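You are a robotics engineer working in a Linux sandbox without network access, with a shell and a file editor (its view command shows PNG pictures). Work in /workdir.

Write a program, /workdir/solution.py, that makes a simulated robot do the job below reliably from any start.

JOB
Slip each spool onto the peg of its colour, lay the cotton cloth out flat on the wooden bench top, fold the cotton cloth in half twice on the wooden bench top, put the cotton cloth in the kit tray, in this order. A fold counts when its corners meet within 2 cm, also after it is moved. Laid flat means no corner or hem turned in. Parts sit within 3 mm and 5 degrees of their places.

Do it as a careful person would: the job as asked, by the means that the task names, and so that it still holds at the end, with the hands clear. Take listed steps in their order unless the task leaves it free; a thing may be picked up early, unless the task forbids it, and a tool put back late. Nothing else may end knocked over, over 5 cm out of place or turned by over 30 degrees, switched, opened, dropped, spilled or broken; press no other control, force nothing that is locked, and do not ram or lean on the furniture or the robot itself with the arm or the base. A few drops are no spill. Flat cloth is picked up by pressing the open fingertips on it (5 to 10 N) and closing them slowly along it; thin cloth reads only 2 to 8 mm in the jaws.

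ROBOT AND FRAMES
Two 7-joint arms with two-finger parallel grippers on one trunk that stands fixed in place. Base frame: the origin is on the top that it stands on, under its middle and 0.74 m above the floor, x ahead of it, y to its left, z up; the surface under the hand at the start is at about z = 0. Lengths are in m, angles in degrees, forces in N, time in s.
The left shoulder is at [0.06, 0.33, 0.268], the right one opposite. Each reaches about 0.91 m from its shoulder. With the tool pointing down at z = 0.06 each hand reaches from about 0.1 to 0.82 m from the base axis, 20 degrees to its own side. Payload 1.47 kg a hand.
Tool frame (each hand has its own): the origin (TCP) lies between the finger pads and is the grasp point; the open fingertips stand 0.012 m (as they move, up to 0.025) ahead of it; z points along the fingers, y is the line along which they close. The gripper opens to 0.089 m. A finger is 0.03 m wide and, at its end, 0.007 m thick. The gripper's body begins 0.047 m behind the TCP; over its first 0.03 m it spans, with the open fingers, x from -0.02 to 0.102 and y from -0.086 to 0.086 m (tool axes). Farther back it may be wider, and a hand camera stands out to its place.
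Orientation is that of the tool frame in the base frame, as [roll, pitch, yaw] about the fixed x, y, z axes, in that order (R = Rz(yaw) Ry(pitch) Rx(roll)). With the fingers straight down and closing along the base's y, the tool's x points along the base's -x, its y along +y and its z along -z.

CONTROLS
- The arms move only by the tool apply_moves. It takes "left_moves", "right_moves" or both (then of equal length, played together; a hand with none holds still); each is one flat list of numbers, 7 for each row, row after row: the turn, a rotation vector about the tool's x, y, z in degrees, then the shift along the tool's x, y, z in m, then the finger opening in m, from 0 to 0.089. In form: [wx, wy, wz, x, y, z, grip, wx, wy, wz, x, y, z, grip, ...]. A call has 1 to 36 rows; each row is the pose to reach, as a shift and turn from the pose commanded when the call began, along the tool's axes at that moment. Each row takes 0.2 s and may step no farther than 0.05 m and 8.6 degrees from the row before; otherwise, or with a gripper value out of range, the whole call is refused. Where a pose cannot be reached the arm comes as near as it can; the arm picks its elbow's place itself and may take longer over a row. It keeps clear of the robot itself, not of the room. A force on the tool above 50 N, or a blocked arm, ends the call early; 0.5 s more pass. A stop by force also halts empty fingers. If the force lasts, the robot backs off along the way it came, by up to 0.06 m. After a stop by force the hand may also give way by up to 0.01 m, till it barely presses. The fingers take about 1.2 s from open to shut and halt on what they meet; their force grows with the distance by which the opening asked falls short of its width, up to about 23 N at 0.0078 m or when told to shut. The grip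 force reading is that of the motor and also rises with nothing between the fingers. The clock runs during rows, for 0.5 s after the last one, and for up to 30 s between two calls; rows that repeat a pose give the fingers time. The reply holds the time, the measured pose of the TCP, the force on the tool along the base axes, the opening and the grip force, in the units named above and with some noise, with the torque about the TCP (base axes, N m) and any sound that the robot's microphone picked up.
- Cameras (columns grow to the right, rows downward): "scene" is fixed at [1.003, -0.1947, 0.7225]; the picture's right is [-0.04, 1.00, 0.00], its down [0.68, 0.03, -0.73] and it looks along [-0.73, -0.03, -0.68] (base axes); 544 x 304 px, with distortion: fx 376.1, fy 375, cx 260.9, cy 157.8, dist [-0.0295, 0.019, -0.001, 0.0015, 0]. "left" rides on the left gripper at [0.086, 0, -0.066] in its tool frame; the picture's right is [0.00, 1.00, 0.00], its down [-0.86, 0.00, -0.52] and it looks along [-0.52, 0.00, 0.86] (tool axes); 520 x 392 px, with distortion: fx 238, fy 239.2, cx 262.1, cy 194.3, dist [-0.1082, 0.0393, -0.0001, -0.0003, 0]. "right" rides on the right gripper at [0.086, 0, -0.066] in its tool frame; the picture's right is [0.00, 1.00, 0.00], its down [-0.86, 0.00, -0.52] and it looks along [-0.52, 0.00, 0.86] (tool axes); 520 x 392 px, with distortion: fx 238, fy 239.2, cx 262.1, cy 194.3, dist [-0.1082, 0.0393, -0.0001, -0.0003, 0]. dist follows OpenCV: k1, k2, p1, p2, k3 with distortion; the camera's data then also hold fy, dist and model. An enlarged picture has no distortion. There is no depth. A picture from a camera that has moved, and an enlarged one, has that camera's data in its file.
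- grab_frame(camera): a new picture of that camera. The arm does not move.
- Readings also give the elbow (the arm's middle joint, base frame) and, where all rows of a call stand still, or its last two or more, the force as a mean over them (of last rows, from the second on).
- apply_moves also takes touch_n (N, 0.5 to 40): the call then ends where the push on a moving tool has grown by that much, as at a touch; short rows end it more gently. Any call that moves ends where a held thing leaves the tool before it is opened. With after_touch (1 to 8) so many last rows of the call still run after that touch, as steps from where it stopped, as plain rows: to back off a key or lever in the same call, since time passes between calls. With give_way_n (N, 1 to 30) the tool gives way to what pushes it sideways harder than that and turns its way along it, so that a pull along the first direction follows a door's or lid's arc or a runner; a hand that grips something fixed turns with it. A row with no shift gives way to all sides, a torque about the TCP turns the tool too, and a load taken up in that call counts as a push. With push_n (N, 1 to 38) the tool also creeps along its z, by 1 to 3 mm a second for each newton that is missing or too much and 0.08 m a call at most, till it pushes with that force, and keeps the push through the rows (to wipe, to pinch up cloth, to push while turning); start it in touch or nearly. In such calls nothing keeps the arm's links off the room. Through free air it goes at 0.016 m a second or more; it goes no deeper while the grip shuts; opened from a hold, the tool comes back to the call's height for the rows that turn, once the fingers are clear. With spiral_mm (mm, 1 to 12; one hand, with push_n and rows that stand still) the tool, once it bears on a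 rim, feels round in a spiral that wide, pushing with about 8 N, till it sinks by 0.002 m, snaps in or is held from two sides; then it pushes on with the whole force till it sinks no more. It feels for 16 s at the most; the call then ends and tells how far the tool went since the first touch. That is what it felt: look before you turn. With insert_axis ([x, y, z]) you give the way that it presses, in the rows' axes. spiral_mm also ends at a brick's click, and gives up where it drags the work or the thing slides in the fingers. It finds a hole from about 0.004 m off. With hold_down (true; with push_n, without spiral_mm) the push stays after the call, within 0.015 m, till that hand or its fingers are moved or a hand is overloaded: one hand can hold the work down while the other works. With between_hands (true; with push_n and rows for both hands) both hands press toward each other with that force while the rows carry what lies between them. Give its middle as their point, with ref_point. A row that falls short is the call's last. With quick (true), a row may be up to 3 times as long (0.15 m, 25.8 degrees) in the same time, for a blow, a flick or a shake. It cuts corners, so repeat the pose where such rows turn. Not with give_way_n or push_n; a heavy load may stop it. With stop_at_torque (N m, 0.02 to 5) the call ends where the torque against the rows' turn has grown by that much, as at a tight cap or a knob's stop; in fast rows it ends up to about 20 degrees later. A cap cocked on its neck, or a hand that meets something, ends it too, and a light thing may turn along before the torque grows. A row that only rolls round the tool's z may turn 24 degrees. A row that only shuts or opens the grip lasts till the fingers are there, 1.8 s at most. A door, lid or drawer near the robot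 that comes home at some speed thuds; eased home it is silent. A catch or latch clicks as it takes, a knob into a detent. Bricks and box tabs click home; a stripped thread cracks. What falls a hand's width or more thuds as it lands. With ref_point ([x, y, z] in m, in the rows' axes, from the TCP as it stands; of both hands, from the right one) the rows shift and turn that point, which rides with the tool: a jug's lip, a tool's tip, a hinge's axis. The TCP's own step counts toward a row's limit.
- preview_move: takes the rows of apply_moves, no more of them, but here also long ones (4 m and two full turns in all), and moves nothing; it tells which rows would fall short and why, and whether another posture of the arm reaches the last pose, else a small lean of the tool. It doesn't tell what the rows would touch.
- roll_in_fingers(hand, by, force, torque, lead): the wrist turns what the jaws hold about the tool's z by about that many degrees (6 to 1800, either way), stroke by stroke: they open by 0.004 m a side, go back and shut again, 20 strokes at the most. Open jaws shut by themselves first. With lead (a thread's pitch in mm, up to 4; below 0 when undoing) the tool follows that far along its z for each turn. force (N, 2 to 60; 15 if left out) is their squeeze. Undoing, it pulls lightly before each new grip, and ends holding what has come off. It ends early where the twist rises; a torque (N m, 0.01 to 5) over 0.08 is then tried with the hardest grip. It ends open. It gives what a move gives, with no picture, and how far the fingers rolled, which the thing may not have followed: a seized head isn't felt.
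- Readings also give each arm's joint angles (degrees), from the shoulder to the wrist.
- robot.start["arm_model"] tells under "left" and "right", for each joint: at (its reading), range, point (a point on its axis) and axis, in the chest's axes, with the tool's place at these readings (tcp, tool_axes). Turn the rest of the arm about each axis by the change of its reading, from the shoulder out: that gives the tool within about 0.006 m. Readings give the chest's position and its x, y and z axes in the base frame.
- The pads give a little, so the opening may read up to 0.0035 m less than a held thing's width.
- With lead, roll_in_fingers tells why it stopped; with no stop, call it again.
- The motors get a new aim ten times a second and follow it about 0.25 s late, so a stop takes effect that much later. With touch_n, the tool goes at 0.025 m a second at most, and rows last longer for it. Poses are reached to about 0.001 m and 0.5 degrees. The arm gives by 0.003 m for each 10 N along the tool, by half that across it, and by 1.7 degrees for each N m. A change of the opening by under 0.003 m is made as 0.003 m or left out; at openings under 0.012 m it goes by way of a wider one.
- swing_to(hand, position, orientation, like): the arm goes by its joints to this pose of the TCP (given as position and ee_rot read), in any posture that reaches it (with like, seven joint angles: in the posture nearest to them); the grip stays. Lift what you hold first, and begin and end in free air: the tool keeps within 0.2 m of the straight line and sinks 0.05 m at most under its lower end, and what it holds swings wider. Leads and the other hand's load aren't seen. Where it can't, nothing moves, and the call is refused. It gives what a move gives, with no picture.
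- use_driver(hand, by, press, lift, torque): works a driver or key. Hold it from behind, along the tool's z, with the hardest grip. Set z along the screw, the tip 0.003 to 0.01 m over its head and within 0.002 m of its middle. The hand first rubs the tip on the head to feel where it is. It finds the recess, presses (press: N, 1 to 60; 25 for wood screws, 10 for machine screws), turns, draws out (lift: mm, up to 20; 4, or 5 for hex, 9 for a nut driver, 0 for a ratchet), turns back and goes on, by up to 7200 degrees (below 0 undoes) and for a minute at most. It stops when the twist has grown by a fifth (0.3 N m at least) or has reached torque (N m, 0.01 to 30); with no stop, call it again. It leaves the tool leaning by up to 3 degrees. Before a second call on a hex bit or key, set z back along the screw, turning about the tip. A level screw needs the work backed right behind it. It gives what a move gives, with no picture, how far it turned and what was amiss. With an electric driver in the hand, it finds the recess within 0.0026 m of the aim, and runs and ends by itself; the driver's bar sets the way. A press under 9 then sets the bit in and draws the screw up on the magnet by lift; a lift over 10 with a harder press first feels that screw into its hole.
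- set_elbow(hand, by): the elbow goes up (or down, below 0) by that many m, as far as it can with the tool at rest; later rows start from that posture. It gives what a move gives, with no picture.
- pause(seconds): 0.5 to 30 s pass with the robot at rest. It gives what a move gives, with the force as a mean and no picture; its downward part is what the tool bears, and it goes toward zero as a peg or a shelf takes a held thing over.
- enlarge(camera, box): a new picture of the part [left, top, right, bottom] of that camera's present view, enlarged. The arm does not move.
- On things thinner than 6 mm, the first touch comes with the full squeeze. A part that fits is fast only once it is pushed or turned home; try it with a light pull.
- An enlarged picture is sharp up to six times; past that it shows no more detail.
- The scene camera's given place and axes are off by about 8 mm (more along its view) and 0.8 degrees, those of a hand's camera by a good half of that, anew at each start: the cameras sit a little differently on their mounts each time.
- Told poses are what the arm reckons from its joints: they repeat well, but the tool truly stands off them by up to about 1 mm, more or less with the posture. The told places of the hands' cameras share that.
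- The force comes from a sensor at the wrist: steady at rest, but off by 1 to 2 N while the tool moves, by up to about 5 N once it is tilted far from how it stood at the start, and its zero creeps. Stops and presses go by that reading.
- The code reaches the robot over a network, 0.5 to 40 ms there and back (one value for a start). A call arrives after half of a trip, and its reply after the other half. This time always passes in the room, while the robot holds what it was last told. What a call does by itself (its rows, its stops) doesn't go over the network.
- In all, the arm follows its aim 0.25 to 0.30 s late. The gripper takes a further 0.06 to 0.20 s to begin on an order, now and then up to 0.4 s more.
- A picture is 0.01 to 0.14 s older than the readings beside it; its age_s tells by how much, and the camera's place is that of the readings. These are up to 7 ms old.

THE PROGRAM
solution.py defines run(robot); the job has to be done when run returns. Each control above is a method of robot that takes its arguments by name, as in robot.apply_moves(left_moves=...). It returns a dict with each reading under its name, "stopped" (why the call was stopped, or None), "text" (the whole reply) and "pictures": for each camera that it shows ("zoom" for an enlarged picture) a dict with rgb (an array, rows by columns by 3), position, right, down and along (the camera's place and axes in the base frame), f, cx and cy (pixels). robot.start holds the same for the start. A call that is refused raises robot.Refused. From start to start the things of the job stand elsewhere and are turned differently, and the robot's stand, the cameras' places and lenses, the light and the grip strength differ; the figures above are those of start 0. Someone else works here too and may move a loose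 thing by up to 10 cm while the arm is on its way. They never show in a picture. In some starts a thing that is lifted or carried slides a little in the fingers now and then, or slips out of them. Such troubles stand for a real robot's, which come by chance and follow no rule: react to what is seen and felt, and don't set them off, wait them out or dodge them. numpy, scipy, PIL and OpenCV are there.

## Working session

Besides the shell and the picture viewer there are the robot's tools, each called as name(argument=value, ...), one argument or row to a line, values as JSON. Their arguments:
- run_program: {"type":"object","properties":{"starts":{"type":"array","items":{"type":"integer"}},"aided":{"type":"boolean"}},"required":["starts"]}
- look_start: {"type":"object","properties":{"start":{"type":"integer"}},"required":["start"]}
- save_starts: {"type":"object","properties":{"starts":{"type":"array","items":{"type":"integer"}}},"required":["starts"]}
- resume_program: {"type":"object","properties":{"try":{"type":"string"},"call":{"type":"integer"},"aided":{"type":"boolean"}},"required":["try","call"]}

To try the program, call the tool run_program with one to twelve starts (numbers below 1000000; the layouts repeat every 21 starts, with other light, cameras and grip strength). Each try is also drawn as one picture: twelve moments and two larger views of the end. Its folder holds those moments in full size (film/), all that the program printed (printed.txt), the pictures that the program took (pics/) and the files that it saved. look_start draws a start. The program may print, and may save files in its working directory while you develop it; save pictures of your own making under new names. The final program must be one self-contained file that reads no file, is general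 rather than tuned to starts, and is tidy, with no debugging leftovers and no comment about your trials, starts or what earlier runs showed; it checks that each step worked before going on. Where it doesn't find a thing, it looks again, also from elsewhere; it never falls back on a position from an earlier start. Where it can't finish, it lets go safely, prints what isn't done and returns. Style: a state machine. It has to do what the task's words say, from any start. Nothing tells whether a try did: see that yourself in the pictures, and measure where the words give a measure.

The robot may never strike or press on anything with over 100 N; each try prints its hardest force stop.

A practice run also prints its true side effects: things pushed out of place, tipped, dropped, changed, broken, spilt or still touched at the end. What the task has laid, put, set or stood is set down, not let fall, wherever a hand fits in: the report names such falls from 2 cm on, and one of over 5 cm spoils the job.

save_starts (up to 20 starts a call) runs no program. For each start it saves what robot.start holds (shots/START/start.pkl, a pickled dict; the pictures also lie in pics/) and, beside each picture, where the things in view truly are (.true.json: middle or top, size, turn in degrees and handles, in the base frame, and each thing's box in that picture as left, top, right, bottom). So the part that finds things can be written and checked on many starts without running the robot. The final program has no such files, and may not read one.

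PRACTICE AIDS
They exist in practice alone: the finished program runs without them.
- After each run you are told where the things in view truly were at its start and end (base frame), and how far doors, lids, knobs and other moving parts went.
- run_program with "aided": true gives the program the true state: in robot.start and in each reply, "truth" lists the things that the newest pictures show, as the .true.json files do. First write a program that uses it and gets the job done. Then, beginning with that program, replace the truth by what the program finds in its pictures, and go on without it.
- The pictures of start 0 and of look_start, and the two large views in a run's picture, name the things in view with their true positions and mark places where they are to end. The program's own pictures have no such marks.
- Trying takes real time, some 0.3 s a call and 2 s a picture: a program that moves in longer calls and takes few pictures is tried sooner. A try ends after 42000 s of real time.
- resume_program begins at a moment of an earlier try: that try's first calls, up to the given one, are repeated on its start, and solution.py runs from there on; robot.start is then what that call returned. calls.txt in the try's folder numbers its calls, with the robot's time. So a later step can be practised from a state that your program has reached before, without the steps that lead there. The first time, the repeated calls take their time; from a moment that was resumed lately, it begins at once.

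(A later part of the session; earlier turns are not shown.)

```bash
cd /workdir; wc -l src/*.py; cat dev/build.sh; cat src/a_arms.py
```

```text
   462 src/a_arms.py
   224 src/b_sight.py
   130 src/c_kit.py
   156 src/d_outline.py
   146 src/e_bench.py
   138 src/f_spools.py
   309 src/g_cloth.py
   267 src/h_folds.py
   127 src/i_job.py
  1959 total
#!/bin/bash
# build.sh        -> dev/try.py (with hooks) ; build.sh dev -> solution.py with hooks ; build.sh final -> solution.py without
cd /workdir; cat src/*.py dev/hooks.py $2 > dev/try.py
[ "$1" = dev ] && cp dev/try.py solution.py
[ "$1" = final ] && cat src/*.py > solution.py
true
"""Spools onto their pegs; cloth laid flat, folded twice and put in the kit tray."""
import collections
import contextlib
import copy
import itertools

import cv2
import numpy as np
from scipy import ndimage, optimize, spatial
from scipy.spatial.transform import Rotation

HANDS = ('left', 'right')
SIDE = {'left': 1, 'right': -1}
OTHER = {'left': 'right', 'right': 'left'}
OPEN = 0.089
DOWN = np.diag([-1.0, 1.0, -1.0])


# ---------------------------------------------------------------- small geometry

def unit(v):
    v = np.asarray(v, float)
    return v / max(np.linalg.norm(v), 1e-12)


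def perp(v):
    return np.array([-v[1], v[0]])


def bearing(v):
    return float(np.degrees(np.arctan2(v[1], v[0])))


def towards(angle):
    return np.array([np.cos(np.radians(angle)), np.sin(np.radians(angle))])


def wrap(angle):
    return (angle + 180.0) % 360.0 - 180.0


def dist(a, b):
    return float(np.linalg.norm(np.asarray(a) - np.asarray(b)))


def turn_between(a, b):
    return float(np.degrees(np.arccos(np.clip((np.trace(a.T @ b) - 1) / 2, -1, 1))))


def tool_axes(yaw, lean_x=0.0, lean_y=0.0):
    """Fingers down, the hand camera looking towards `yaw`; then the fingers lean towards x and y."""
    lean, turn = Rotation.from_rotvec([[lean_y, -lean_x, 0], [0, 0, yaw]], degrees=True).as_matrix()
    return lean @ turn @ DOWN


def finger_reach(grip):
    """How far the fingertips stand ahead of the TCP at this opening."""
    return 0.0245 - 0.0125 * np.clip((grip - 0.035) / 0.054, 0, 1) ** 1.6


def fingertips(pose):
    """From the TCP to the middle between the fingertips, at the height of their lowest edge."""
    rot = tool_axes(*pose[3:6])
    return finger_reach(pose[6]) * rot[:, 2] - [0, 0, 0.012 * abs(rot[2, 0]) + (pose[6] / 2 + 0.006) * abs(rot[2, 1])]


def at_height(way, z, **more):
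    return dict(way, tip=[*way['tip'][:2], z], **more)


class Trouble(Exception):
    """A step did not go as planned; the state machine looks again and decides anew."""


# ---------------------------------------------------------------- the arms

class Arm:
    """Kinematics of one arm, and its shape as a set of balls."""
    LINKS = [.065, .065, .07, .055, .055, .055, .065, .06, .05, .05, .05, .055, .05, .06]
    BODY = np.array([[0, 0, -.19, .048], [0, .04, -.165, .028], [0, .018, -.135, .04], [0, -.018, -.135, .04], [0, .022, -.09, .034],
                     [0, -.022, -.09, .034], [-.028, 0, -.11, .034], [.093, 0, -.073, .025], [.06, 0, -.1, .022]])
    FINGERS = np.array([[i * x, j * y, z, r] for i in (1, -1) for j in (1, -1)
                        for x, y, z, r in ((.009, .003, -.006, .009), (.008, .008, -.02, .012), (.004, .014, -.038, .016), (.001, .02, -.06, .022))])
    RADII = np.r_[LINKS, BODY[:, 3], FINGERS[:, 3]]
    HAND, PALM = slice(14, None), slice(14, 23)
    LENGTH = 0.247
    WRIST_BEND = -8, 124

    def __init__(self, hand, model, chest):
        self.hand = hand
        self.at = np.array(model['at'])
        self.low, self.high = np.array(model['range']).T
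        self.axis = np.array([unit(a) for a in model['axis']])
        self.point = np.array(model['point']) + chest
        self.tcp = np.array(model['tcp']) + chest
        self.tool = Rotation.from_matrix(np.array(model['tool_axes']).T).as_matrix()
        self.base = self.point[0, :2]

    def forward(self, q):
        turns = Rotation.from_rotvec(self.axis * (q - self.at)[:, None], degrees=True).as_matrix()
        rot, shift, points, axes = np.eye(3), np.zeros(3), [], []
        for turn, axis, point in zip(turns, self.axis, self.point):
            points.append(rot @ point + shift)
            axes.append(rot @ axis)
            shift = shift + rot @ (point - turn @ point)
            rot = rot @ turn
        return np.array(points), np.array(axes), rot @ self.tcp + shift, rot @ self.tool

    def inverse(self, q, position, rot, steps=12, free=1.0):
        """The joints that reach the pose with the least motion from q, or None. `free` is zero for joints that are to stay."""
        q = np.array(q, float)
        for _ in range(steps):
            points, axes, here, now = self.forward(q)
            error = np.r_[position - here, 0.3 * Rotation.from_matrix(rot @ now.T).as_rotvec()]
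            if np.linalg.norm(error) < 5e-4:
                return q
            jac = np.vstack([np.cross(axes, position - points).T, 0.3 * axes.T]) * free
            step = np.degrees(jac.T @ np.linalg.solve(jac @ jac.T + 1e-5 * np.eye(6), error))
            q += step * min(1.0, 20 / np.abs(step).max())
        return None

    def excess(self, q, margin=True):
        """How far each joint is outside its range; with a margin, outside the range in which it moves easily."""
        low, high = self.low + 4 * margin, self.high - 4 * margin
        if margin:
            low[5], high[5] = self.WRIST_BEND
        return np.maximum(low - q, q - high)

    def balls(self, q, grip):
        points, axes, tcp, rot = self.forward(q)
        shoulder, upper, elbow, wrist = points[0], points[2], points[3], points[4]
        bend = wrist + axes[4] * ((elbow - wrist) @ axes[4])
        top = tcp + rot[:, 2] * ((wrist - tcp) @ rot[:, 2])
        links = [shoulder * [1, 1, 0.2], shoulder * [1, 1, 0.6], shoulder,
                 0.67 * shoulder + 0.33 * upper, 0.33 * shoulder + 0.67 * upper, upper, elbow, bend,
                 0.75 * bend + 0.25 * wrist, 0.5 * (bend + wrist), 0.25 * bend + 0.75 * wrist, wrist, top,
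                 elbow + 0.09 * SIDE[self.hand] * axes[3]]
        fingers = self.FINGERS[:, :3] + np.sign(self.FINGERS[:, :3]) * [0, grip / 2, 0] + [0, 0, finger_reach(grip)]
        hand = np.vstack([self.BODY[:, :3] * [1, SIDE[self.hand], 1], fingers])
        return np.vstack([links, tcp + hand @ rot.T])

    def azimuth(self, position):
        return bearing(position[:2] - self.base)

    def ease(self, pose, recline):
        """Leans the tool so that the arm is not stretched out, nor its upper part reclined by more than this."""
        pose = pose.copy()
        for _ in range(30):
            along = tool_axes(*pose[3:6])[:, 2]
            top = pose[:3] - self.LENGTH * along - self.point[0]
            out = unit(top[:2])
            wrist = np.array([np.linalg.norm(top[:2]), top[2]]) - 0.076 * unit([-along[2], along[:2] @ out])
            span = np.linalg.norm(wrist)
            opening = np.arccos(np.clip((span ** 2 - 0.0347) / (0.5954 * span), -1, 1))
            back = np.degrees(np.arctan2(wrist[1], wrist[0]) + opening) - 79.8
            if span > 0.632:
                pose[4:6] += 2 * out
            elif back > recline or span < 0.146:
                pose[4:6] -= 2 * out
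            else:
                break
        return pose


class Rig:
    """Moves the two arms through waypoints, after playing each path through on the arm model.

    A pose is [x, y, z, yaw, lean_x, lean_y, opening]. A waypoint is a dict of what changes:
    p (place), tip (place of the fingertips), z, by (shift), yaw, lean, grip; rows and step slow it down; ease lets the tool lean.
    """
    REAR_LIMIT = -0.175
    RACK_FRONT = 0.08
    ELBOW_SWAY = 0.14
    SWING_HEIGHT = 0.16
    POLE = np.array([[0.0, 0.0, z, r] for z, r in [(.04, .06), (.1, .06)] + [(z, .03) for z in np.arange(.15, .9, .04)]])

    def __init__(self, robot):
        self.robot = robot
        self.now = robot.start
        chest = np.array(self.now['chest position'])
        self.arm = {h: Arm(h, self.now['arm_model'][h], chest) for h in HANDS}
        self.grip = {h: min(self.width(h), OPEN) for h in HANDS}
        self.front, self.right_edge = 0.75, -0.47
        self.things = self.POLE
        self.barred = []

    def call(self, control, **arguments):
        try:
            reply = getattr(self.robot, control)(**arguments)
        except self.robot.Refused as refusal:
            raise Trouble(f'{control} was refused: {refusal}')
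        if 'left_position' in reply:
            self.now = reply
        return reply

    def position(self, hand):
        return np.array(self.now[hand + '_position'], float)

    def axes(self, hand):
        return Rotation.from_euler('xyz', self.now[hand + '_ee_rot'], degrees=True).as_matrix()

    def joints(self, hand):
        return np.array(self.now[hand + '_joint angles'], float)

    def width(self, hand):
        return self.now[hand + '_width']

    def empty(self, hand):
        """Whether the fingers are shut on nothing."""
        return self.grip[hand] < 0.004 and self.width(hand) < 0.001

    def pose(self, hand):
        rot = self.axes(hand)
        lean = unit(rot[:2, 2]) * np.degrees(np.arccos(np.clip(-rot[2, 2], -1, 1)))
        upright = DOWN @ tool_axes(0, *lean).T @ rot @ DOWN
        return np.array([*self.position(hand), bearing(upright[:, 0]), *lean, self.grip[hand]])

    def state(self):
        return {h: (self.pose(h), self.joints(h)) for h in HANDS}

    def _next_pose(self, hand, pose, way, recline):
        arm, goal = self.arm[hand], pose.copy()
        aim = np.add(way.get('p', way.get('tip', goal[:3])), way.get('by', 0.0))
        aim[2] = way.get('z', aim[2])
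        goal[4:6] = way.get('lean', goal[4:6])
        goal[6] = way.get('grip', goal[6])
        goal[3] += wrap(way.get('yaw', goal[3]) - goal[3])
        for _ in range(2 if way.get('ease') else 0):
            goal[:3] = aim - ('tip' in way) * fingertips(goal)
            goal = arm.ease(goal, recline)
        goal[:3] = aim - ('tip' in way) * fingertips(goal)
        return goal

    def pose_at(self, hand, way, recline=29):
        """The pose at a waypoint, whatever the pose before it."""
        return self._next_pose(hand, np.r_[self.pose(hand)[:4], 0, 0, self.grip[hand]], way, recline)

    def gap(self, balls):
        """How far the arms are from each other, from the bench and what stands on it, from the wall and rack behind, and from swaying out."""
        radii = Arm.RADII
        apart = spatial.distance.cdist(balls['left'], balls['right']) - radii[:, None] - radii - 0.012
        apart[Arm.HAND, Arm.HAND] += 0.012
        gaps = [apart.min()]
        beside = np.maximum(balls['right'][:, :2] - [self.RACK_FRONT, self.right_edge - 0.015], 0)
        gaps.append((np.linalg.norm(beside, axis=1) - radii).min())
        for own in balls.values():
            gaps.append((own[:, 0] - radii).min() - self.REAR_LIMIT)
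            gaps.append((np.linalg.norm(np.maximum(own[Arm.PALM, ::2] - [self.front, 0], 0), axis=1) - radii[Arm.PALM]).min())
            gaps.append(self.ELBOW_SWAY - abs((own[5, :2] - own[2, :2]) @ perp(unit(own[11, :2] - own[2, :2]))))
            gaps.append((spatial.distance.cdist(own, self.things[:, :3]) - radii[:, None] - self.things[:, 3]).min())
            gaps.append((np.linalg.norm(own[Arm.HAND, None] - own[:3], axis=2) - radii[Arm.HAND, None] - radii[:3]).min() + 0.015)
        return min(gaps)

    @contextlib.contextmanager
    def minding(self, balls):
        """For a while, paths keep clear of these balls too."""
        before, self.things = self.things, np.vstack([self.things, balls])
        try:
            yield
        finally:
            self.things = before

    def plan(self, ways, state=None, margin=True):
        """Rows for the hands and the state after them, or None if the path cannot be followed safely.

        Paths are chosen with a margin, so that small errors in the state do not bar them later.
        """
        ways = {h: [w] if isinstance(w, dict) else w for h, w in ways.items()}
        eased = any(way.get('ease') for own in ways.values() for way in own)
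        for recline in (29, 21, 12) if eased else (29,):
            planned = self._play(ways, dict(state or self.state()), recline, margin)
            if planned:
                return planned
        return None

    def _play(self, ways, state, recline, margin, step=0.047, turn=7.7):
        balls = {h: self.arm[h].balls(state[h][1], state[h][0][6]) for h in HANDS}
        least = min(0.0, self.gap(balls) - 0.004) - (0 if margin else 0.008)
        slack = {h: np.maximum(self.arm[h].excess(state[h][1], margin) + 2, 0) for h in ways}
        rows = {h: [] for h in ways}
        for index in range(max(map(len, ways.values()))):
            legs, count = {}, 1
            for hand, own in ways.items():
                way = own[index] if index < len(own) else {}
                pose = state[hand][0]
                change = self._next_pose(hand, pose, way, recline) - pose
                swept = 10 * turn_between(*(tool_axes(*(pose + t * change)[3:6]) for t in (0.45, 0.55)))
                count = max(count, way.get('rows', 1), int(np.ceil(swept / turn)),
                            int(np.ceil(np.linalg.norm(change[:3]) / way.get('step', step))))
                legs[hand] = pose, change
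            for k in range(1, count + 1):
                for hand, (pose, change) in legs.items():
                    row = pose + change * k / count
                    rows[hand].append(row)
                    if k % 2 == 0 or k == count:
                        q = self.arm[hand].inverse(state[hand][1], row[:3], tool_axes(*row[3:6]))
                        if q is None or np.any(self.arm[hand].excess(q, margin) > slack[hand]):
                            return None
                        state[hand] = row, q
                        balls[hand] = self.arm[hand].balls(q, row[6])
                if (k % 2 == 0 or k == count) and self.gap(balls) < least:
                    return None
        return rows, state

    def can(self, *stages, state=None):
        """The state after these stages of waypoints, or None."""
        state = state or self.state()
        for ways in stages:
            planned = self.plan(ways, state)
            if planned is None:
                return None
            state = planned[1]
        return state

    def move(self, ways, **options):
        """Follows the waypoints, going on if a thing reported lost is still held. Returns why the motion was stopped, or None."""
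        planned = self.plan(ways) or self.plan(ways, margin=False)
        if planned is None:
            raise Trouble('no safe path')
        rows, alarms = {hand: np.array(own) for hand, own in planned[0].items()}, 0
        while any(map(len, rows.values())):
            stopped, done = self._send({hand: own[:36] for hand, own in rows.items()}, options), 36
            if stopped:
                alarms += 1
                if 'left the tool' not in stopped or alarms > 3 or any(map(self.empty, rows)):
                    return stopped
                done = sum(np.linalg.norm(own[:36, :3] - self.position(hand), axis=1) for hand, own in rows.items()).argmin()
            rows = {hand: own[done:] for hand, own in rows.items()}
        return None

    def _send(self, rows, options):
        moves = {}
        for hand, own in rows.items():
            rot, here, flat = self.axes(hand), self.position(hand), []
            for row in own:
                flat += [*Rotation.from_matrix(rot.T @ tool_axes(*row[3:6])).as_rotvec(degrees=True),
                         *(rot.T @ (row[:3] - here)), np.clip(row[6], 0, OPEN)]
            moves[hand + '_moves'] = [round(float(x), 5) for x in flat]
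        stopped = self.call('apply_moves', **moves, **options)['stopped']
        for hand, own in rows.items():
            self.grip[hand] = min(self.width(hand), OPEN) if stopped and own[-1][6] > 0.01 else own[-1][6]
        if not stopped and 'push_n' not in options and any(dist(self.position(hand), own[-1][:3]) > 0.015 for hand, own in rows.items()):
            return 'the arm fell short'
        return stopped

    def go(self, ways, **options):
        stopped = self.move(ways, **options)
        if stopped:
            raise Trouble(stopped)

    def open(self, hands, grip):
        self._send({hand: np.array([[*self.pose(hand)[:6], grip]] * 2) for hand in hands}, {})

    def posture(self, hand, pose):
        """Joints for the pose with the elbow up, or None."""
        arm = self.arm[hand]
        wrist = pose[:3] - Arm.LENGTH * tool_axes(*pose[3:6])[:, 2]
        azimuth = arm.azimuth(wrist)
        q = [-SIDE[hand] * azimuth, -15, 0, 125, 0, 65, 0]
        for share in np.linspace(1, 0, 1 + int(np.linalg.norm(pose[4:6]) / 25), endpoint=False)[::-1]:
            rot = tool_axes(azimuth + 180, *(share * pose[4:6]))
            q = arm.inverse(q, wrist + Arm.LENGTH * rot[:, 2], rot, steps=25, free=np.arange(7) != 2)
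            if q is None:
                return None
        q[6] = wrap(q[6] + SIDE[hand] * (pose[3] - azimuth - 180))
        return q if np.all(arm.excess(q) < 0) else None

    def gap_in(self, state):
        return self.gap({h: self.arm[h].balls(q, pose[6]) for h, (pose, q) in state.items()})

    def stance(self, ways, spare=0.0):
        """The state with the hands at these waypoints and the elbows up, or None if that is not safe."""
        for recline in (29, 21, 12) if any(way.get('ease') for way in ways.values()) else (29,):
            state = self.state()
            for hand, way in ways.items():
                pose = self.pose_at(hand, way, recline)
                state[hand] = pose, self.posture(hand, pose)
            if all(q is not None for _, q in state.values()) and self.gap_in(state) >= spare:
                return state
        return None

    def _swung(self, swings, state):
        """The state after these swings, given as (hand, pose, joints), or None if one of them is not safe."""
        state = dict(state)
        least = min(0.0, self.gap_in(state) - 0.004)
        for hand, pose, last in swings:
            if any(hand == other and np.abs(last - q).max() < 4 for other, q in self.barred):
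                return None
            first = state[hand][1]
            for share in np.linspace(0.1, 1, 10):
                state[hand] = pose, first + share * (last - first)
                if self.gap_in(state) < least:
                    return None
        return state

    def swing(self, hand, pose, q):
        """Returns whether the robot found a way there; where it did not, it is not asked again."""
        orientation = Rotation.from_matrix(tool_axes(*pose[3:6])).as_euler('xyz', degrees=True)
        try:
            reply = self.call('swing_to', hand=hand, position=pose[:3].tolist(), orientation=orientation.tolist(), like=q.tolist())
        except Trouble:
            self.barred.append((hand, q))
            return False
        if reply['stopped']:
            raise Trouble(reply['stopped'])
        return True

    def _lifts(self, hands, z):
        """Stages that take those of the hands up that are lower than z, and the state after them."""
        stages, state = [], self.state()
        for hand in hands:
            if state[hand][0][2] < z - 0.01:
                outward = 0.04 * towards(self.arm[hand].azimuth(state[hand][0]))
                for more in ({}, dict(lean=(0, 0)), dict(by=[*-outward, 0]), dict(by=[*outward, 0])):
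                    stage = {hand: dict(z=z, ease=True, **more)}
                    after = self.can(stage, state=state)
                    if after:
                        stages, state = stages + [stage], after
                        break
        return stages, state

    def rise(self, hands, z):
        for stage in self._lifts(hands, z)[0]:
            self.go(stage)

    def reach(self, ways, *stages):
        """Takes empty hands through free air to these waypoints, elbows up, if the stages can follow. Returns whether it did."""
        goal = self.stance(ways)
        if not goal or not self.can(*stages, state=goal):
            return False
        final = {h: dict(p=goal[h][0][:3], yaw=goal[h][0][3], lean=goal[h][0][4:6], grip=goal[h][0][6]) for h in ways}
        after = self.can(final)
        if not (after and all(np.abs(after[h][1] - goal[h][1]).max() < 14 for h in ways) and self.can(*stages, state=after)):
            route = self._route(final, stages)
            if route is None:
                return False
            self.rise(final, self.SWING_HEIGHT)
            if not all(self.swing(*swing) for swing in route):
                return self.reach(ways, *stages)
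        final = {h: way for h, way in final.items() if dist(self.position(h), way['p']) > 0.003 or abs(self.grip[h] - way['grip']) > 0.002
                 or turn_between(self.axes(h), tool_axes(way['yaw'], *way['lean'])) > 2}
        if final:
            self.go(final)
        return True

    def _route(self, final, stages):
        """Swings that end near these waypoints, if need be by way of a roomy pose in front of the arm, or None."""
        state = self._lifts(final, self.SWING_HEIGHT)[1]
        roomy = {h: np.array([0.52, 0.33 * SIDE[h], 0.28, 180, 0, 0, self.grip[h]]) for h in final}
        for back in (0.0, 0.06, -0.06):
            near = self.stance({h: dict(way, by=[*(-back * towards(self.arm[h].azimuth(way['p']))), 0], z=max(way['p'][2], self.SWING_HEIGHT),
                                        ease=way['p'][2] < self.SWING_HEIGHT) for h, way in final.items()})
            if not near or not self.can(final, *stages, state=near):
                continue
            moving = [h for h in final if np.abs(state[h][1] - near[h][1]).max() > 3]
            moving.sort(key=lambda h: -dist(near[h][0][:2], self.arm[OTHER[h]].base))
            for count, order in itertools.product(range(len(moving) + 1), itertools.permutations(moving)):
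                for detour in itertools.permutations(moving, count):
                    route = [(h, roomy[h], self.posture(h, roomy[h])) for h in detour] + [(h, *near[h]) for h in order]
                    if self._swung(route, state):
                        return route
        return None
```

```bash
cd /workdir; cat src/b_sight.py src/c_kit.py
```

```text
# ---------------------------------------------------------------- pictures

class View:
    """A picture with the place of its camera. Its colours are scaled so that the bench's wood is (1, 1, 1).

    `fix` is the mounting error of the camera: a shift and a rotation vector in the frame of the tool.
    """

    def __init__(self, picture, tool, wood, fix=np.zeros(6)):
        self.picture, self.tool, self.wood = picture, tool, wood
        self.rgb = ((picture['rgb'] + 4.0) / wood).astype(np.float32)
        turn = tool @ Rotation.from_rotvec(fix[3:]).as_matrix() @ tool.T
        self.position = np.array(picture['position']) + tool @ fix[:3]
        self.axes = turn @ np.array([picture['right'], picture['down'], picture['along']], float).T
        self.matrix = np.array([[picture['f'], 0, picture['cx']], [0, picture.get('fy', picture['f']), picture['cy']], [0, 0, 1.0]])
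        self.lens = np.array(picture.get('dist', np.zeros(5)), float)

    def placed(self, position, axes):
        other = copy.copy(self)
        other.position, other.axes = position, axes
        return other

    def refixed(self, fix):
        plain = np.array([self.picture[k] for k in ('right', 'down', 'along')], float).T
        return self.placed(self.picture['position'] + self.tool @ fix[:3],
                           self.tool @ Rotation.from_rotvec(fix[3:]).as_matrix() @ self.tool.T @ plain)

    def project(self, points):
        seen = (np.asarray(points, float) - self.position) @ self.axes
        flat = seen[..., :2] / np.maximum(seen[..., 2:], 1e-3)
        x, y = np.moveaxis(np.clip(flat, -2, 2), -1, 0)
        k1, k2, p1, p2, k3 = self.lens
        r2 = x * x + y * y
        gain = 1 + r2 * (k1 + r2 * (k2 + r2 * k3))
        bent = np.stack([x * gain + 2 * p1 * x * y + p2 * (r2 + 2 * x * x), y * gain + p1 * (r2 + 2 * y * y) + 2 * p2 * x * y], -1)
        return bent * self.matrix.diagonal()[:2] + self.matrix[:2, 2]

    def ground(self, pixels):
        flat = cv2.undistortPoints(np.asarray(pixels, float).reshape(-1, 1, 2), self.matrix, self.lens)[:, 0]
        rays = np.c_[flat, np.ones(len(flat))] @ self.axes.T
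        return self.position[:2] - rays[:, :2] * self.position[2] / np.minimum(rays[:, 2:], -1e-3)

    def middle(self):
        return self.ground([self.matrix[0, 2], 0.7 * self.matrix[1, 2]])[0]

    def sample(self, places, z):
        """The colours at these places (rows by columns by 2) and heights, and which of them are in the picture."""
        pixels = self.project(np.dstack([places, np.broadcast_to(z, places.shape[:2])])).astype(np.float32)
        inside = np.all((pixels > 2) & (pixels < np.array(self.rgb.shape[1::-1]) - 3), axis=-1)
        rgb = cv2.remap(self.rgb, pixels[..., 0], pixels[..., 1], cv2.INTER_CUBIC)
        return np.where(inside[..., None], np.maximum(rgb, 0.02), np.float32(1)), inside


class Chart:
    """A raster over the bench: columns run along `heading`, rows along the direction 90 degrees to its left."""

    def __init__(self, centre, half, step, heading=0.0):
        self.centre, self.step = np.array(centre[:2], float), step
        self.axes = np.array([towards(heading), towards(heading + 90)])
        self.middle = np.round(np.broadcast_to(half, 2) / step)
        columns, rows = np.meshgrid(*(np.arange(2 * m + 1) for m in self.middle))
        self.points = self.place(np.stack([columns, rows], -1))

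    def place(self, pixels):
        return self.centre + (np.asarray(pixels) - self.middle) * self.step @ self.axes

    def pixel(self, points):
        return (np.asarray(points) - self.centre) @ self.axes.T / self.step + self.middle

    def read(self, image, points):
        return ndimage.map_coordinates(image.astype(np.float32), np.moveaxis(self.pixel(points), -1, 0)[::-1], order=1)

    def ring_mean(self, image, inner, outer):
        span = np.arange(-int(outer / self.step), int(outer / self.step) + 1) * self.step
        radius = np.hypot(span, span[:, None])
        ring = (radius >= inner) & (radius <= outer)
        return cv2.filter2D(image.astype(np.float32), -1, ring / ring.sum())

    def peaks(self, score, least, apart):
        best = (score > least) & (score == ndimage.maximum_filter(score, 2 * int(apart / self.step) + 1))
        found = []
        for point in self.points[best][np.argsort(-score[best])]:
            if all(dist(point, other) > apart for other in found):
                found.append(point)
        return found


def blur(image, sigma):
    return cv2.GaussianBlur(image.astype(np.float32), (0, 0), sigma)


def disc(radius):
    return cv2.getStructuringElement(cv2.MORPH_ELLIPSE, (2 * int(radius) + 1,) * 2)


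def tint(rgb):
    return np.log(rgb[..., ::2] / rgb[..., 1:2])


def off_tint(rgb, wanted):
    return np.linalg.norm(tint(rgb) - wanted, axis=-1)


def is_wood(rgb):
    return (off_tint(rgb, (0, 0)) < 0.17) & (rgb[..., 1] > 0.4)


def wood_colour(rgb):
    """The colour of the wood in a raw picture, or None if there is too little of it."""
    red, green, blue = np.moveaxis(blur(rgb, 1.5), -1, 0)
    wood = (red > 1.12 * blue) & (red > 1.02 * green) & (red < 1.5 * green) & (blue > 0.5 * red) & (red > 70) & (red < 250)
    return np.median(rgb[wood], axis=0) + 4.0 if wood.mean() > 0.2 else None


def wood_grain(chart, view):
    """The fine pattern of the wood as seen on the bench's plane, and where there is wood."""
    rgb, inside = view.sample(chart.points, 0.0)
    wood = cv2.erode((inside & is_wood(blur(rgb, 1))).astype(np.uint8), disc(2)).astype(np.float32)
    light = np.log(rgb[..., 1:].mean(-1))
    grain = (blur(light, 0.8) - blur(light * wood, 4) / (blur(wood, 4) + 1e-6)) * wood
    return np.clip(grain, -0.04, 0.04), wood > 0


def match_grain(chart, first, second, reach, size=14):
    """Patches of wood seen in both pictures: their places in each, and how firmly the grain pins them down."""
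    (a, in_a), (b, in_b) = first, second
    both = cv2.blur((in_a & in_b).astype(np.float32), (2 * size + 1,) * 2)
    edge, found = size + reach, []
    for row, column in itertools.product(*(range(edge, length - edge, size) for length in a.shape)):
        if both[row, column] < 0.9:
            continue
        patch = a[row - size:row + size + 1, column - size:column + size + 1]
        score = cv2.matchTemplate(b[row - edge:row + edge + 1, column - edge:column + edge + 1], patch, cv2.TM_CCOEFF_NORMED)
        i, j = np.unravel_index(score.argmax(), score.shape)
        if score[i, j] < 0.55 or not (0 < i < 2 * reach and 0 < j < 2 * reach):
            continue
        s = score[i - 1:i + 2, j - 1:j + 2].astype(float)
        cross = (s[2, 2] + s[0, 0] - s[2, 0] - s[0, 2]) / 4
        peak = -np.array([[s[1, 0] + s[1, 2] - 2 * s[1, 1], cross], [cross, s[0, 1] + s[2, 1] - 2 * s[1, 1]]])
        if np.linalg.eigvalsh(peak)[0] > 0.005:
            shift = np.linalg.solve(peak, [(s[1, 2] - s[1, 0]) / 2, (s[2, 1] - s[0, 1]) / 2]) + [j - reach, i - reach]
            found.append(([*chart.place([column, row]), 0], [*chart.place([column, row] + shift), 0],
                          np.linalg.cholesky(peak / (1.05 - s[1, 1])) / chart.step))
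    return found


def calibrate(views, chart, bare):
    """The mounting error that makes the bare wood look the same in all views of a hand camera, or None."""
    fix = np.zeros(6)
    for reach in (12, 6, 3):
        now = [view.refixed(fix) for view in views]
        grains = [(grain, wood & bare) for grain, wood in (wood_grain(chart, view) for view in now)]
        pairs = []
        for i, j in itertools.combinations(range(len(views)), 2):
            found = match_grain(chart, grains[i], grains[j], reach)
            if found:
                here, there, firm = map(np.array, zip(*found))
                pairs.append((i, j, now[i].project(here), now[j].project(there), firm))
        if not pairs:
            return None

        def misfit(guess):
            seen = [view.refixed(guess) for view in views]
            apart = [np.einsum('ni,nij->nj', seen[i].ground(a) - seen[j].ground(b), firm).ravel() for i, j, a, b, firm in pairs]
            return np.concatenate(apart + [guess / 0.04])

        for scale in (0.2 * reach, 0.05 * reach):
            fix = optimize.least_squares(misfit, fix, loss='cauchy', f_scale=scale, x_scale=0.01, ftol=1e-5).x
    return fix if np.sum(np.abs(misfit(fix)).reshape(-1, 2).max(1) < 0.4) > 60 else None


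def bench_edges(views, chart):
    """The front and the right edge of the bench: beyond them, the wood of the floor shifts from view to view."""
    alike, power = 0.0, 0.0
    for (a, in_a), (b, in_b) in itertools.combinations([wood_grain(chart, view) for view in views], 2):
        alike, power = alike + a * b, power + (a * a + b * b) / 2 * (in_a & in_b)
    vote = np.where(power > 0, blur(alike, 2) / (blur(power, 2) + 1e-9) - 0.4, -0.02)
    front, right = vote.shape[1] - 1, 0
    for _ in range(2):
        front = np.cumsum(vote[right:].sum(0)).argmax()
        right = len(vote) - 1 - np.cumsum(vote[::-1, :front].sum(1)).argmax()
    return chart.place([front, right]) + [-0.011, 0.015]


class Eyes:
    """The two hand cameras and the fixed one."""
    WOOD = np.array([205.0, 171.0, 140.0])

    def __init__(self, rig):
        self.rig = rig
        self.fix = {hand: np.zeros(6) for hand in HANDS}
        self.wood, self.mount = {}, {}

    def _view(self, hand, picture):
        wood = wood_colour(picture['rgb'])
        if wood is not None:
            self.wood[hand] = wood
        return View(picture, self.rig.axes(hand), self.wood.get(hand, self.WOOD), self.fix[hand])

    def scene(self):
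        picture = self.rig.call('grab_frame', camera='scene')['pictures']['scene']
        wood = wood_colour(picture['rgb'])
        return View(picture, np.eye(3), self.WOOD if wood is None else wood)

    def wide(self, hand):
        view = self._view(hand, self.rig.call('grab_frame', camera=hand)['pictures'][hand])
        plain = view.refixed(np.zeros(6))
        self.mount[hand] = plain.placed(view.tool.T @ (plain.position - self.rig.position(hand)), view.tool.T @ plain.axes)
        return view

    def close(self, hand, centre, half, heights=(0.0,)):
        """An enlarged picture of what lies within `half` of this place."""
        mount, tool = self.mount[hand], self.rig.axes(hand)
        camera = mount.placed(self.rig.position(hand) + tool @ mount.position, tool @ mount.axes)
        pixels = camera.project([[*(centre[:2] + half * towards(a)), z] for a in range(0, 360, 30) for z in heights])
        frame = np.array(mount.rgb.shape[1::-1])
        size = frame * np.clip((np.ptp(pixels, axis=0) / frame).max(), 0.17, 1.0)
        corner = np.clip((pixels.min(0) + pixels.max(0) - size) / 2, 0, frame - size)
        if size[0] > 0.85 * frame[0]:
            return self.wide(hand)
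        box = [int(v) for v in (*corner, *(corner + size))]
        return self._view(hand, self.rig.call('enlarge', camera=hand, box=box)['pictures']['zoom'])


# ---------------------------------------------------------------- finding the tray and the spools

COLOURS = {'purple': (0.11, 0.72), 'green': (-0.62, -0.12), 'yellow': (0.01, -0.61), 'red': (0.62, 0.08)}
CREAM = (-0.1, 0.02)
TRAY_FLOOR, SPOOL_TOP = 0.006, 0.048
PEG_PITCH = 0.06


def fit_circle(chart, inner, centre, radius, slack):
    """The middle of a circle of about this radius within which `inner` is high."""
    rays = np.array([towards(a) for a in range(0, 360, 6)])
    for reach in (slack, slack / 2):
        radii = radius + np.linspace(-reach, reach, 41)
        fall = -np.gradient(chart.read(inner, centre + rays[:, None] * radii[:, None]), axis=1)
        edge, terms = radii[fall.argmax(1)], np.c_[rays, np.ones(len(rays))]
        weight = sharp = np.clip(fall.max(1), 1e-6, np.median(fall.max(1)) + 1e-6)
        for _ in range(8):
            fit = np.linalg.lstsq(terms * weight[:, None], edge * weight, rcond=None)[0]
            weight = sharp / np.hypot(1, (terms @ fit - edge) / 0.0003)
        centre, radius = centre + fit[:2], fit[2]
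    return centre


def find_spools(view, centre, half, z=SPOOL_TOP):
    """Upright spools with their top at this height: an even cream ring round a dark hole."""
    chart = Chart(centre, half, float(np.clip(half / 200, 0.0004, 0.0012)))
    rgb, inside = view.sample(chart.points, z)
    light = np.log(blur(rgb, 0.7).min(-1))
    ring = chart.ring_mean(light, 0.0075, 0.0135)
    rough = np.sqrt(np.maximum(chart.ring_mean(light ** 2, 0.0075, 0.0135) - ring ** 2, 0))
    cream = (off_tint(chart.ring_mean(rgb, 0.0075, 0.0135), CREAM) < 0.15) & (chart.ring_mean(inside, 0, 0.0135) > 0.99)
    score = np.minimum(ring - chart.ring_mean(light, 0, 0.004), 0.9) - 3 * rough
    return [fit_circle(chart, -blur(np.exp(light), 1), point, 0.005, 0.0025) for point in chart.peaks(score * cream, 0.15, 0.02)]


def find_discs(view, centre, half):
    """The coloured discs at the feet of empty pegs, as (place, colour)."""
    chart = Chart(centre, half, float(np.clip(half / 150, 0.0005, 0.0015)))
    rgb = blur(view.sample(chart.points, TRAY_FLOOR + 0.001)[0], 1)
    found = []
    for colour, wanted in COLOURS.items():
        match = off_tint(rgb, wanted) < 0.3
        score = chart.ring_mean(match, 0, 0.018) - chart.ring_mean(match, 0.024, 0.03)
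        for point in chart.peaks(score, 0.72, 0.03):
            found.append((fit_circle(chart, tint(rgb) @ unit(wanted), point, 0.021, 0.004), colour))
    return found


def twine_colour(view, spot):
    """The colour on the side of an upright spool that faces the camera, or None."""
    facing = bearing(view.position[:2] - spot)
    around = np.array([[spot + 0.014 * towards(facing + a) for a in range(-50, 51, 5)]] * 12)
    rgb = view.sample(around, np.linspace(TRAY_FLOOR + 0.006, SPOOL_TOP - 0.01, 12)[:, None])[0]
    shares = {colour: np.mean(off_tint(rgb, wanted) < 0.33) for colour, wanted in COLOURS.items()}
    colour = max(shares, key=shares.get)
    return colour if shares[colour] > 0.3 else None


def find_toppled(view, centre, half, colour, peg):
    """The middle of a spool of this colour that lies on its side away from its peg, and the likelier heading of its axis."""
    chart = Chart(centre, half, half / 200)
    twine = off_tint(blur(view.sample(chart.points, TRAY_FLOOR + 0.02)[0], 1), COLOURS[colour]) < 0.33
    twine &= np.linalg.norm(chart.points - peg, axis=-1) > 0.03
    twine = cv2.morphologyEx(twine.astype(np.uint8), cv2.MORPH_OPEN, disc(0.004 / chart.step))
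    for contour in sorted(cv2.findContours(twine, cv2.RETR_EXTERNAL, cv2.CHAIN_APPROX_NONE)[0], key=cv2.contourArea, reverse=True):
        if 0.0005 < cv2.contourArea(contour) * chart.step ** 2 < 0.002:
            box = chart.place(cv2.boxPoints(cv2.minAreaRect(contour)))
            return box.mean(0), bearing(max(np.diff(box, axis=0), key=np.linalg.norm))
    raise Trouble(f'the {colour} spool is not in view')


class Tray:
    """The kit tray, placed by its row of pegs. `across` points from the pegs to the large compartment."""

    def __init__(self, pegs, colours, across):
        self.pegs, self.colours = dict(zip(colours, pegs)), colours
        self.along = unit(pegs[-1] - pegs[0])
        self.across = perp(self.along) * np.sign(perp(self.along) @ across)
        self.row = np.mean(pegs, axis=0)
        self.centre = self.row + 0.1275 * self.across
        self.bay = self.row + 0.159 * self.across
        self.filled, self.loose = [], []

    def distance(self, points):
        """How far these points are outside the tray."""
        local = np.abs((np.asarray(points) - self.centre) @ np.array([self.along, self.across]).T)
        return np.linalg.norm(np.maximum(local - [0.131, 0.161], 0), axis=-1)

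    def holds(self, points):
        """Whether all of these points are in the large compartment."""
        return np.abs((points - self.bay) @ np.array([self.along, self.across]).T).max() < 0.13

    def rim_balls(self):
        """The rim, as rows of place and radius."""
        corners = self.centre + np.array([[1, 1], [-1, 1], [-1, -1], [1, -1]]) * [0.128, 0.158] @ [self.along, self.across]
        rim = np.vstack([np.linspace(a, b, 30, endpoint=False) for a, b in zip(corners, np.roll(corners, 1, axis=0))])
        return [[*point, 0.014, 0.008] for point in rim]

    def spool_balls(self):
        return [[*peg, 0.036, 0.02] for peg in self.pegs.values()]


def find_tray(view, centre, half, before=None):
    """The tray with its filled pegs and loose spools, or None. `before` tells the colours of pegs that are covered."""
    spools = find_spools(view, centre, half)
    marks = [(point, colour) for point, colour in find_discs(view, centre, half) if all(dist(point, s) > 0.012 for s in spools)]
    marks += [(point, None) for point in spools if before]
    best, most = None, 2.5
    for ((a, _), (b, _)), (i, j) in itertools.product(itertools.permutations(marks, 2), itertools.combinations(range(4), 2)):
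        if abs(dist(a, b) - (j - i) * PEG_PITCH) > 0.01:
            continue
        slots = a + np.outer(np.arange(4) - i, (b - a) / (j - i))
        hits = {k: mark for k, slot in enumerate(slots) for mark in marks if dist(mark[0], slot) < 0.007}
        colours = before.colours if before else [colour for _, colour in hits.values()]
        if len(set(colours)) < 4 or any(colour not in (None, colours[k]) for k, (_, colour) in hits.items()):
            continue
        step, first = np.polyfit(list(hits), [point for point, _ in hits.values()], 1)
        pegs = first + np.outer(np.arange(4) - 1.5, unit(step) * PEG_PITCH) + 1.5 * step
        loose = [s for s in spools if np.linalg.norm(pegs - s, axis=1).min() > 0.007]
        if before:
            side = perp(step) * np.sign(perp(before.along) @ before.across)
            worth = len(hits) - dist(pegs, list(before.pegs.values()))
        else:
            side, worth = sum((s - first for s in loose), np.zeros(2)), len(hits) * bool(loose)
        if worth > most:
            best, most = Tray(pegs, colours, side), worth
            best.filled, best.loose = [colours[k] for k, (_, colour) in hits.items() if colour is None], loose
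    return best
```

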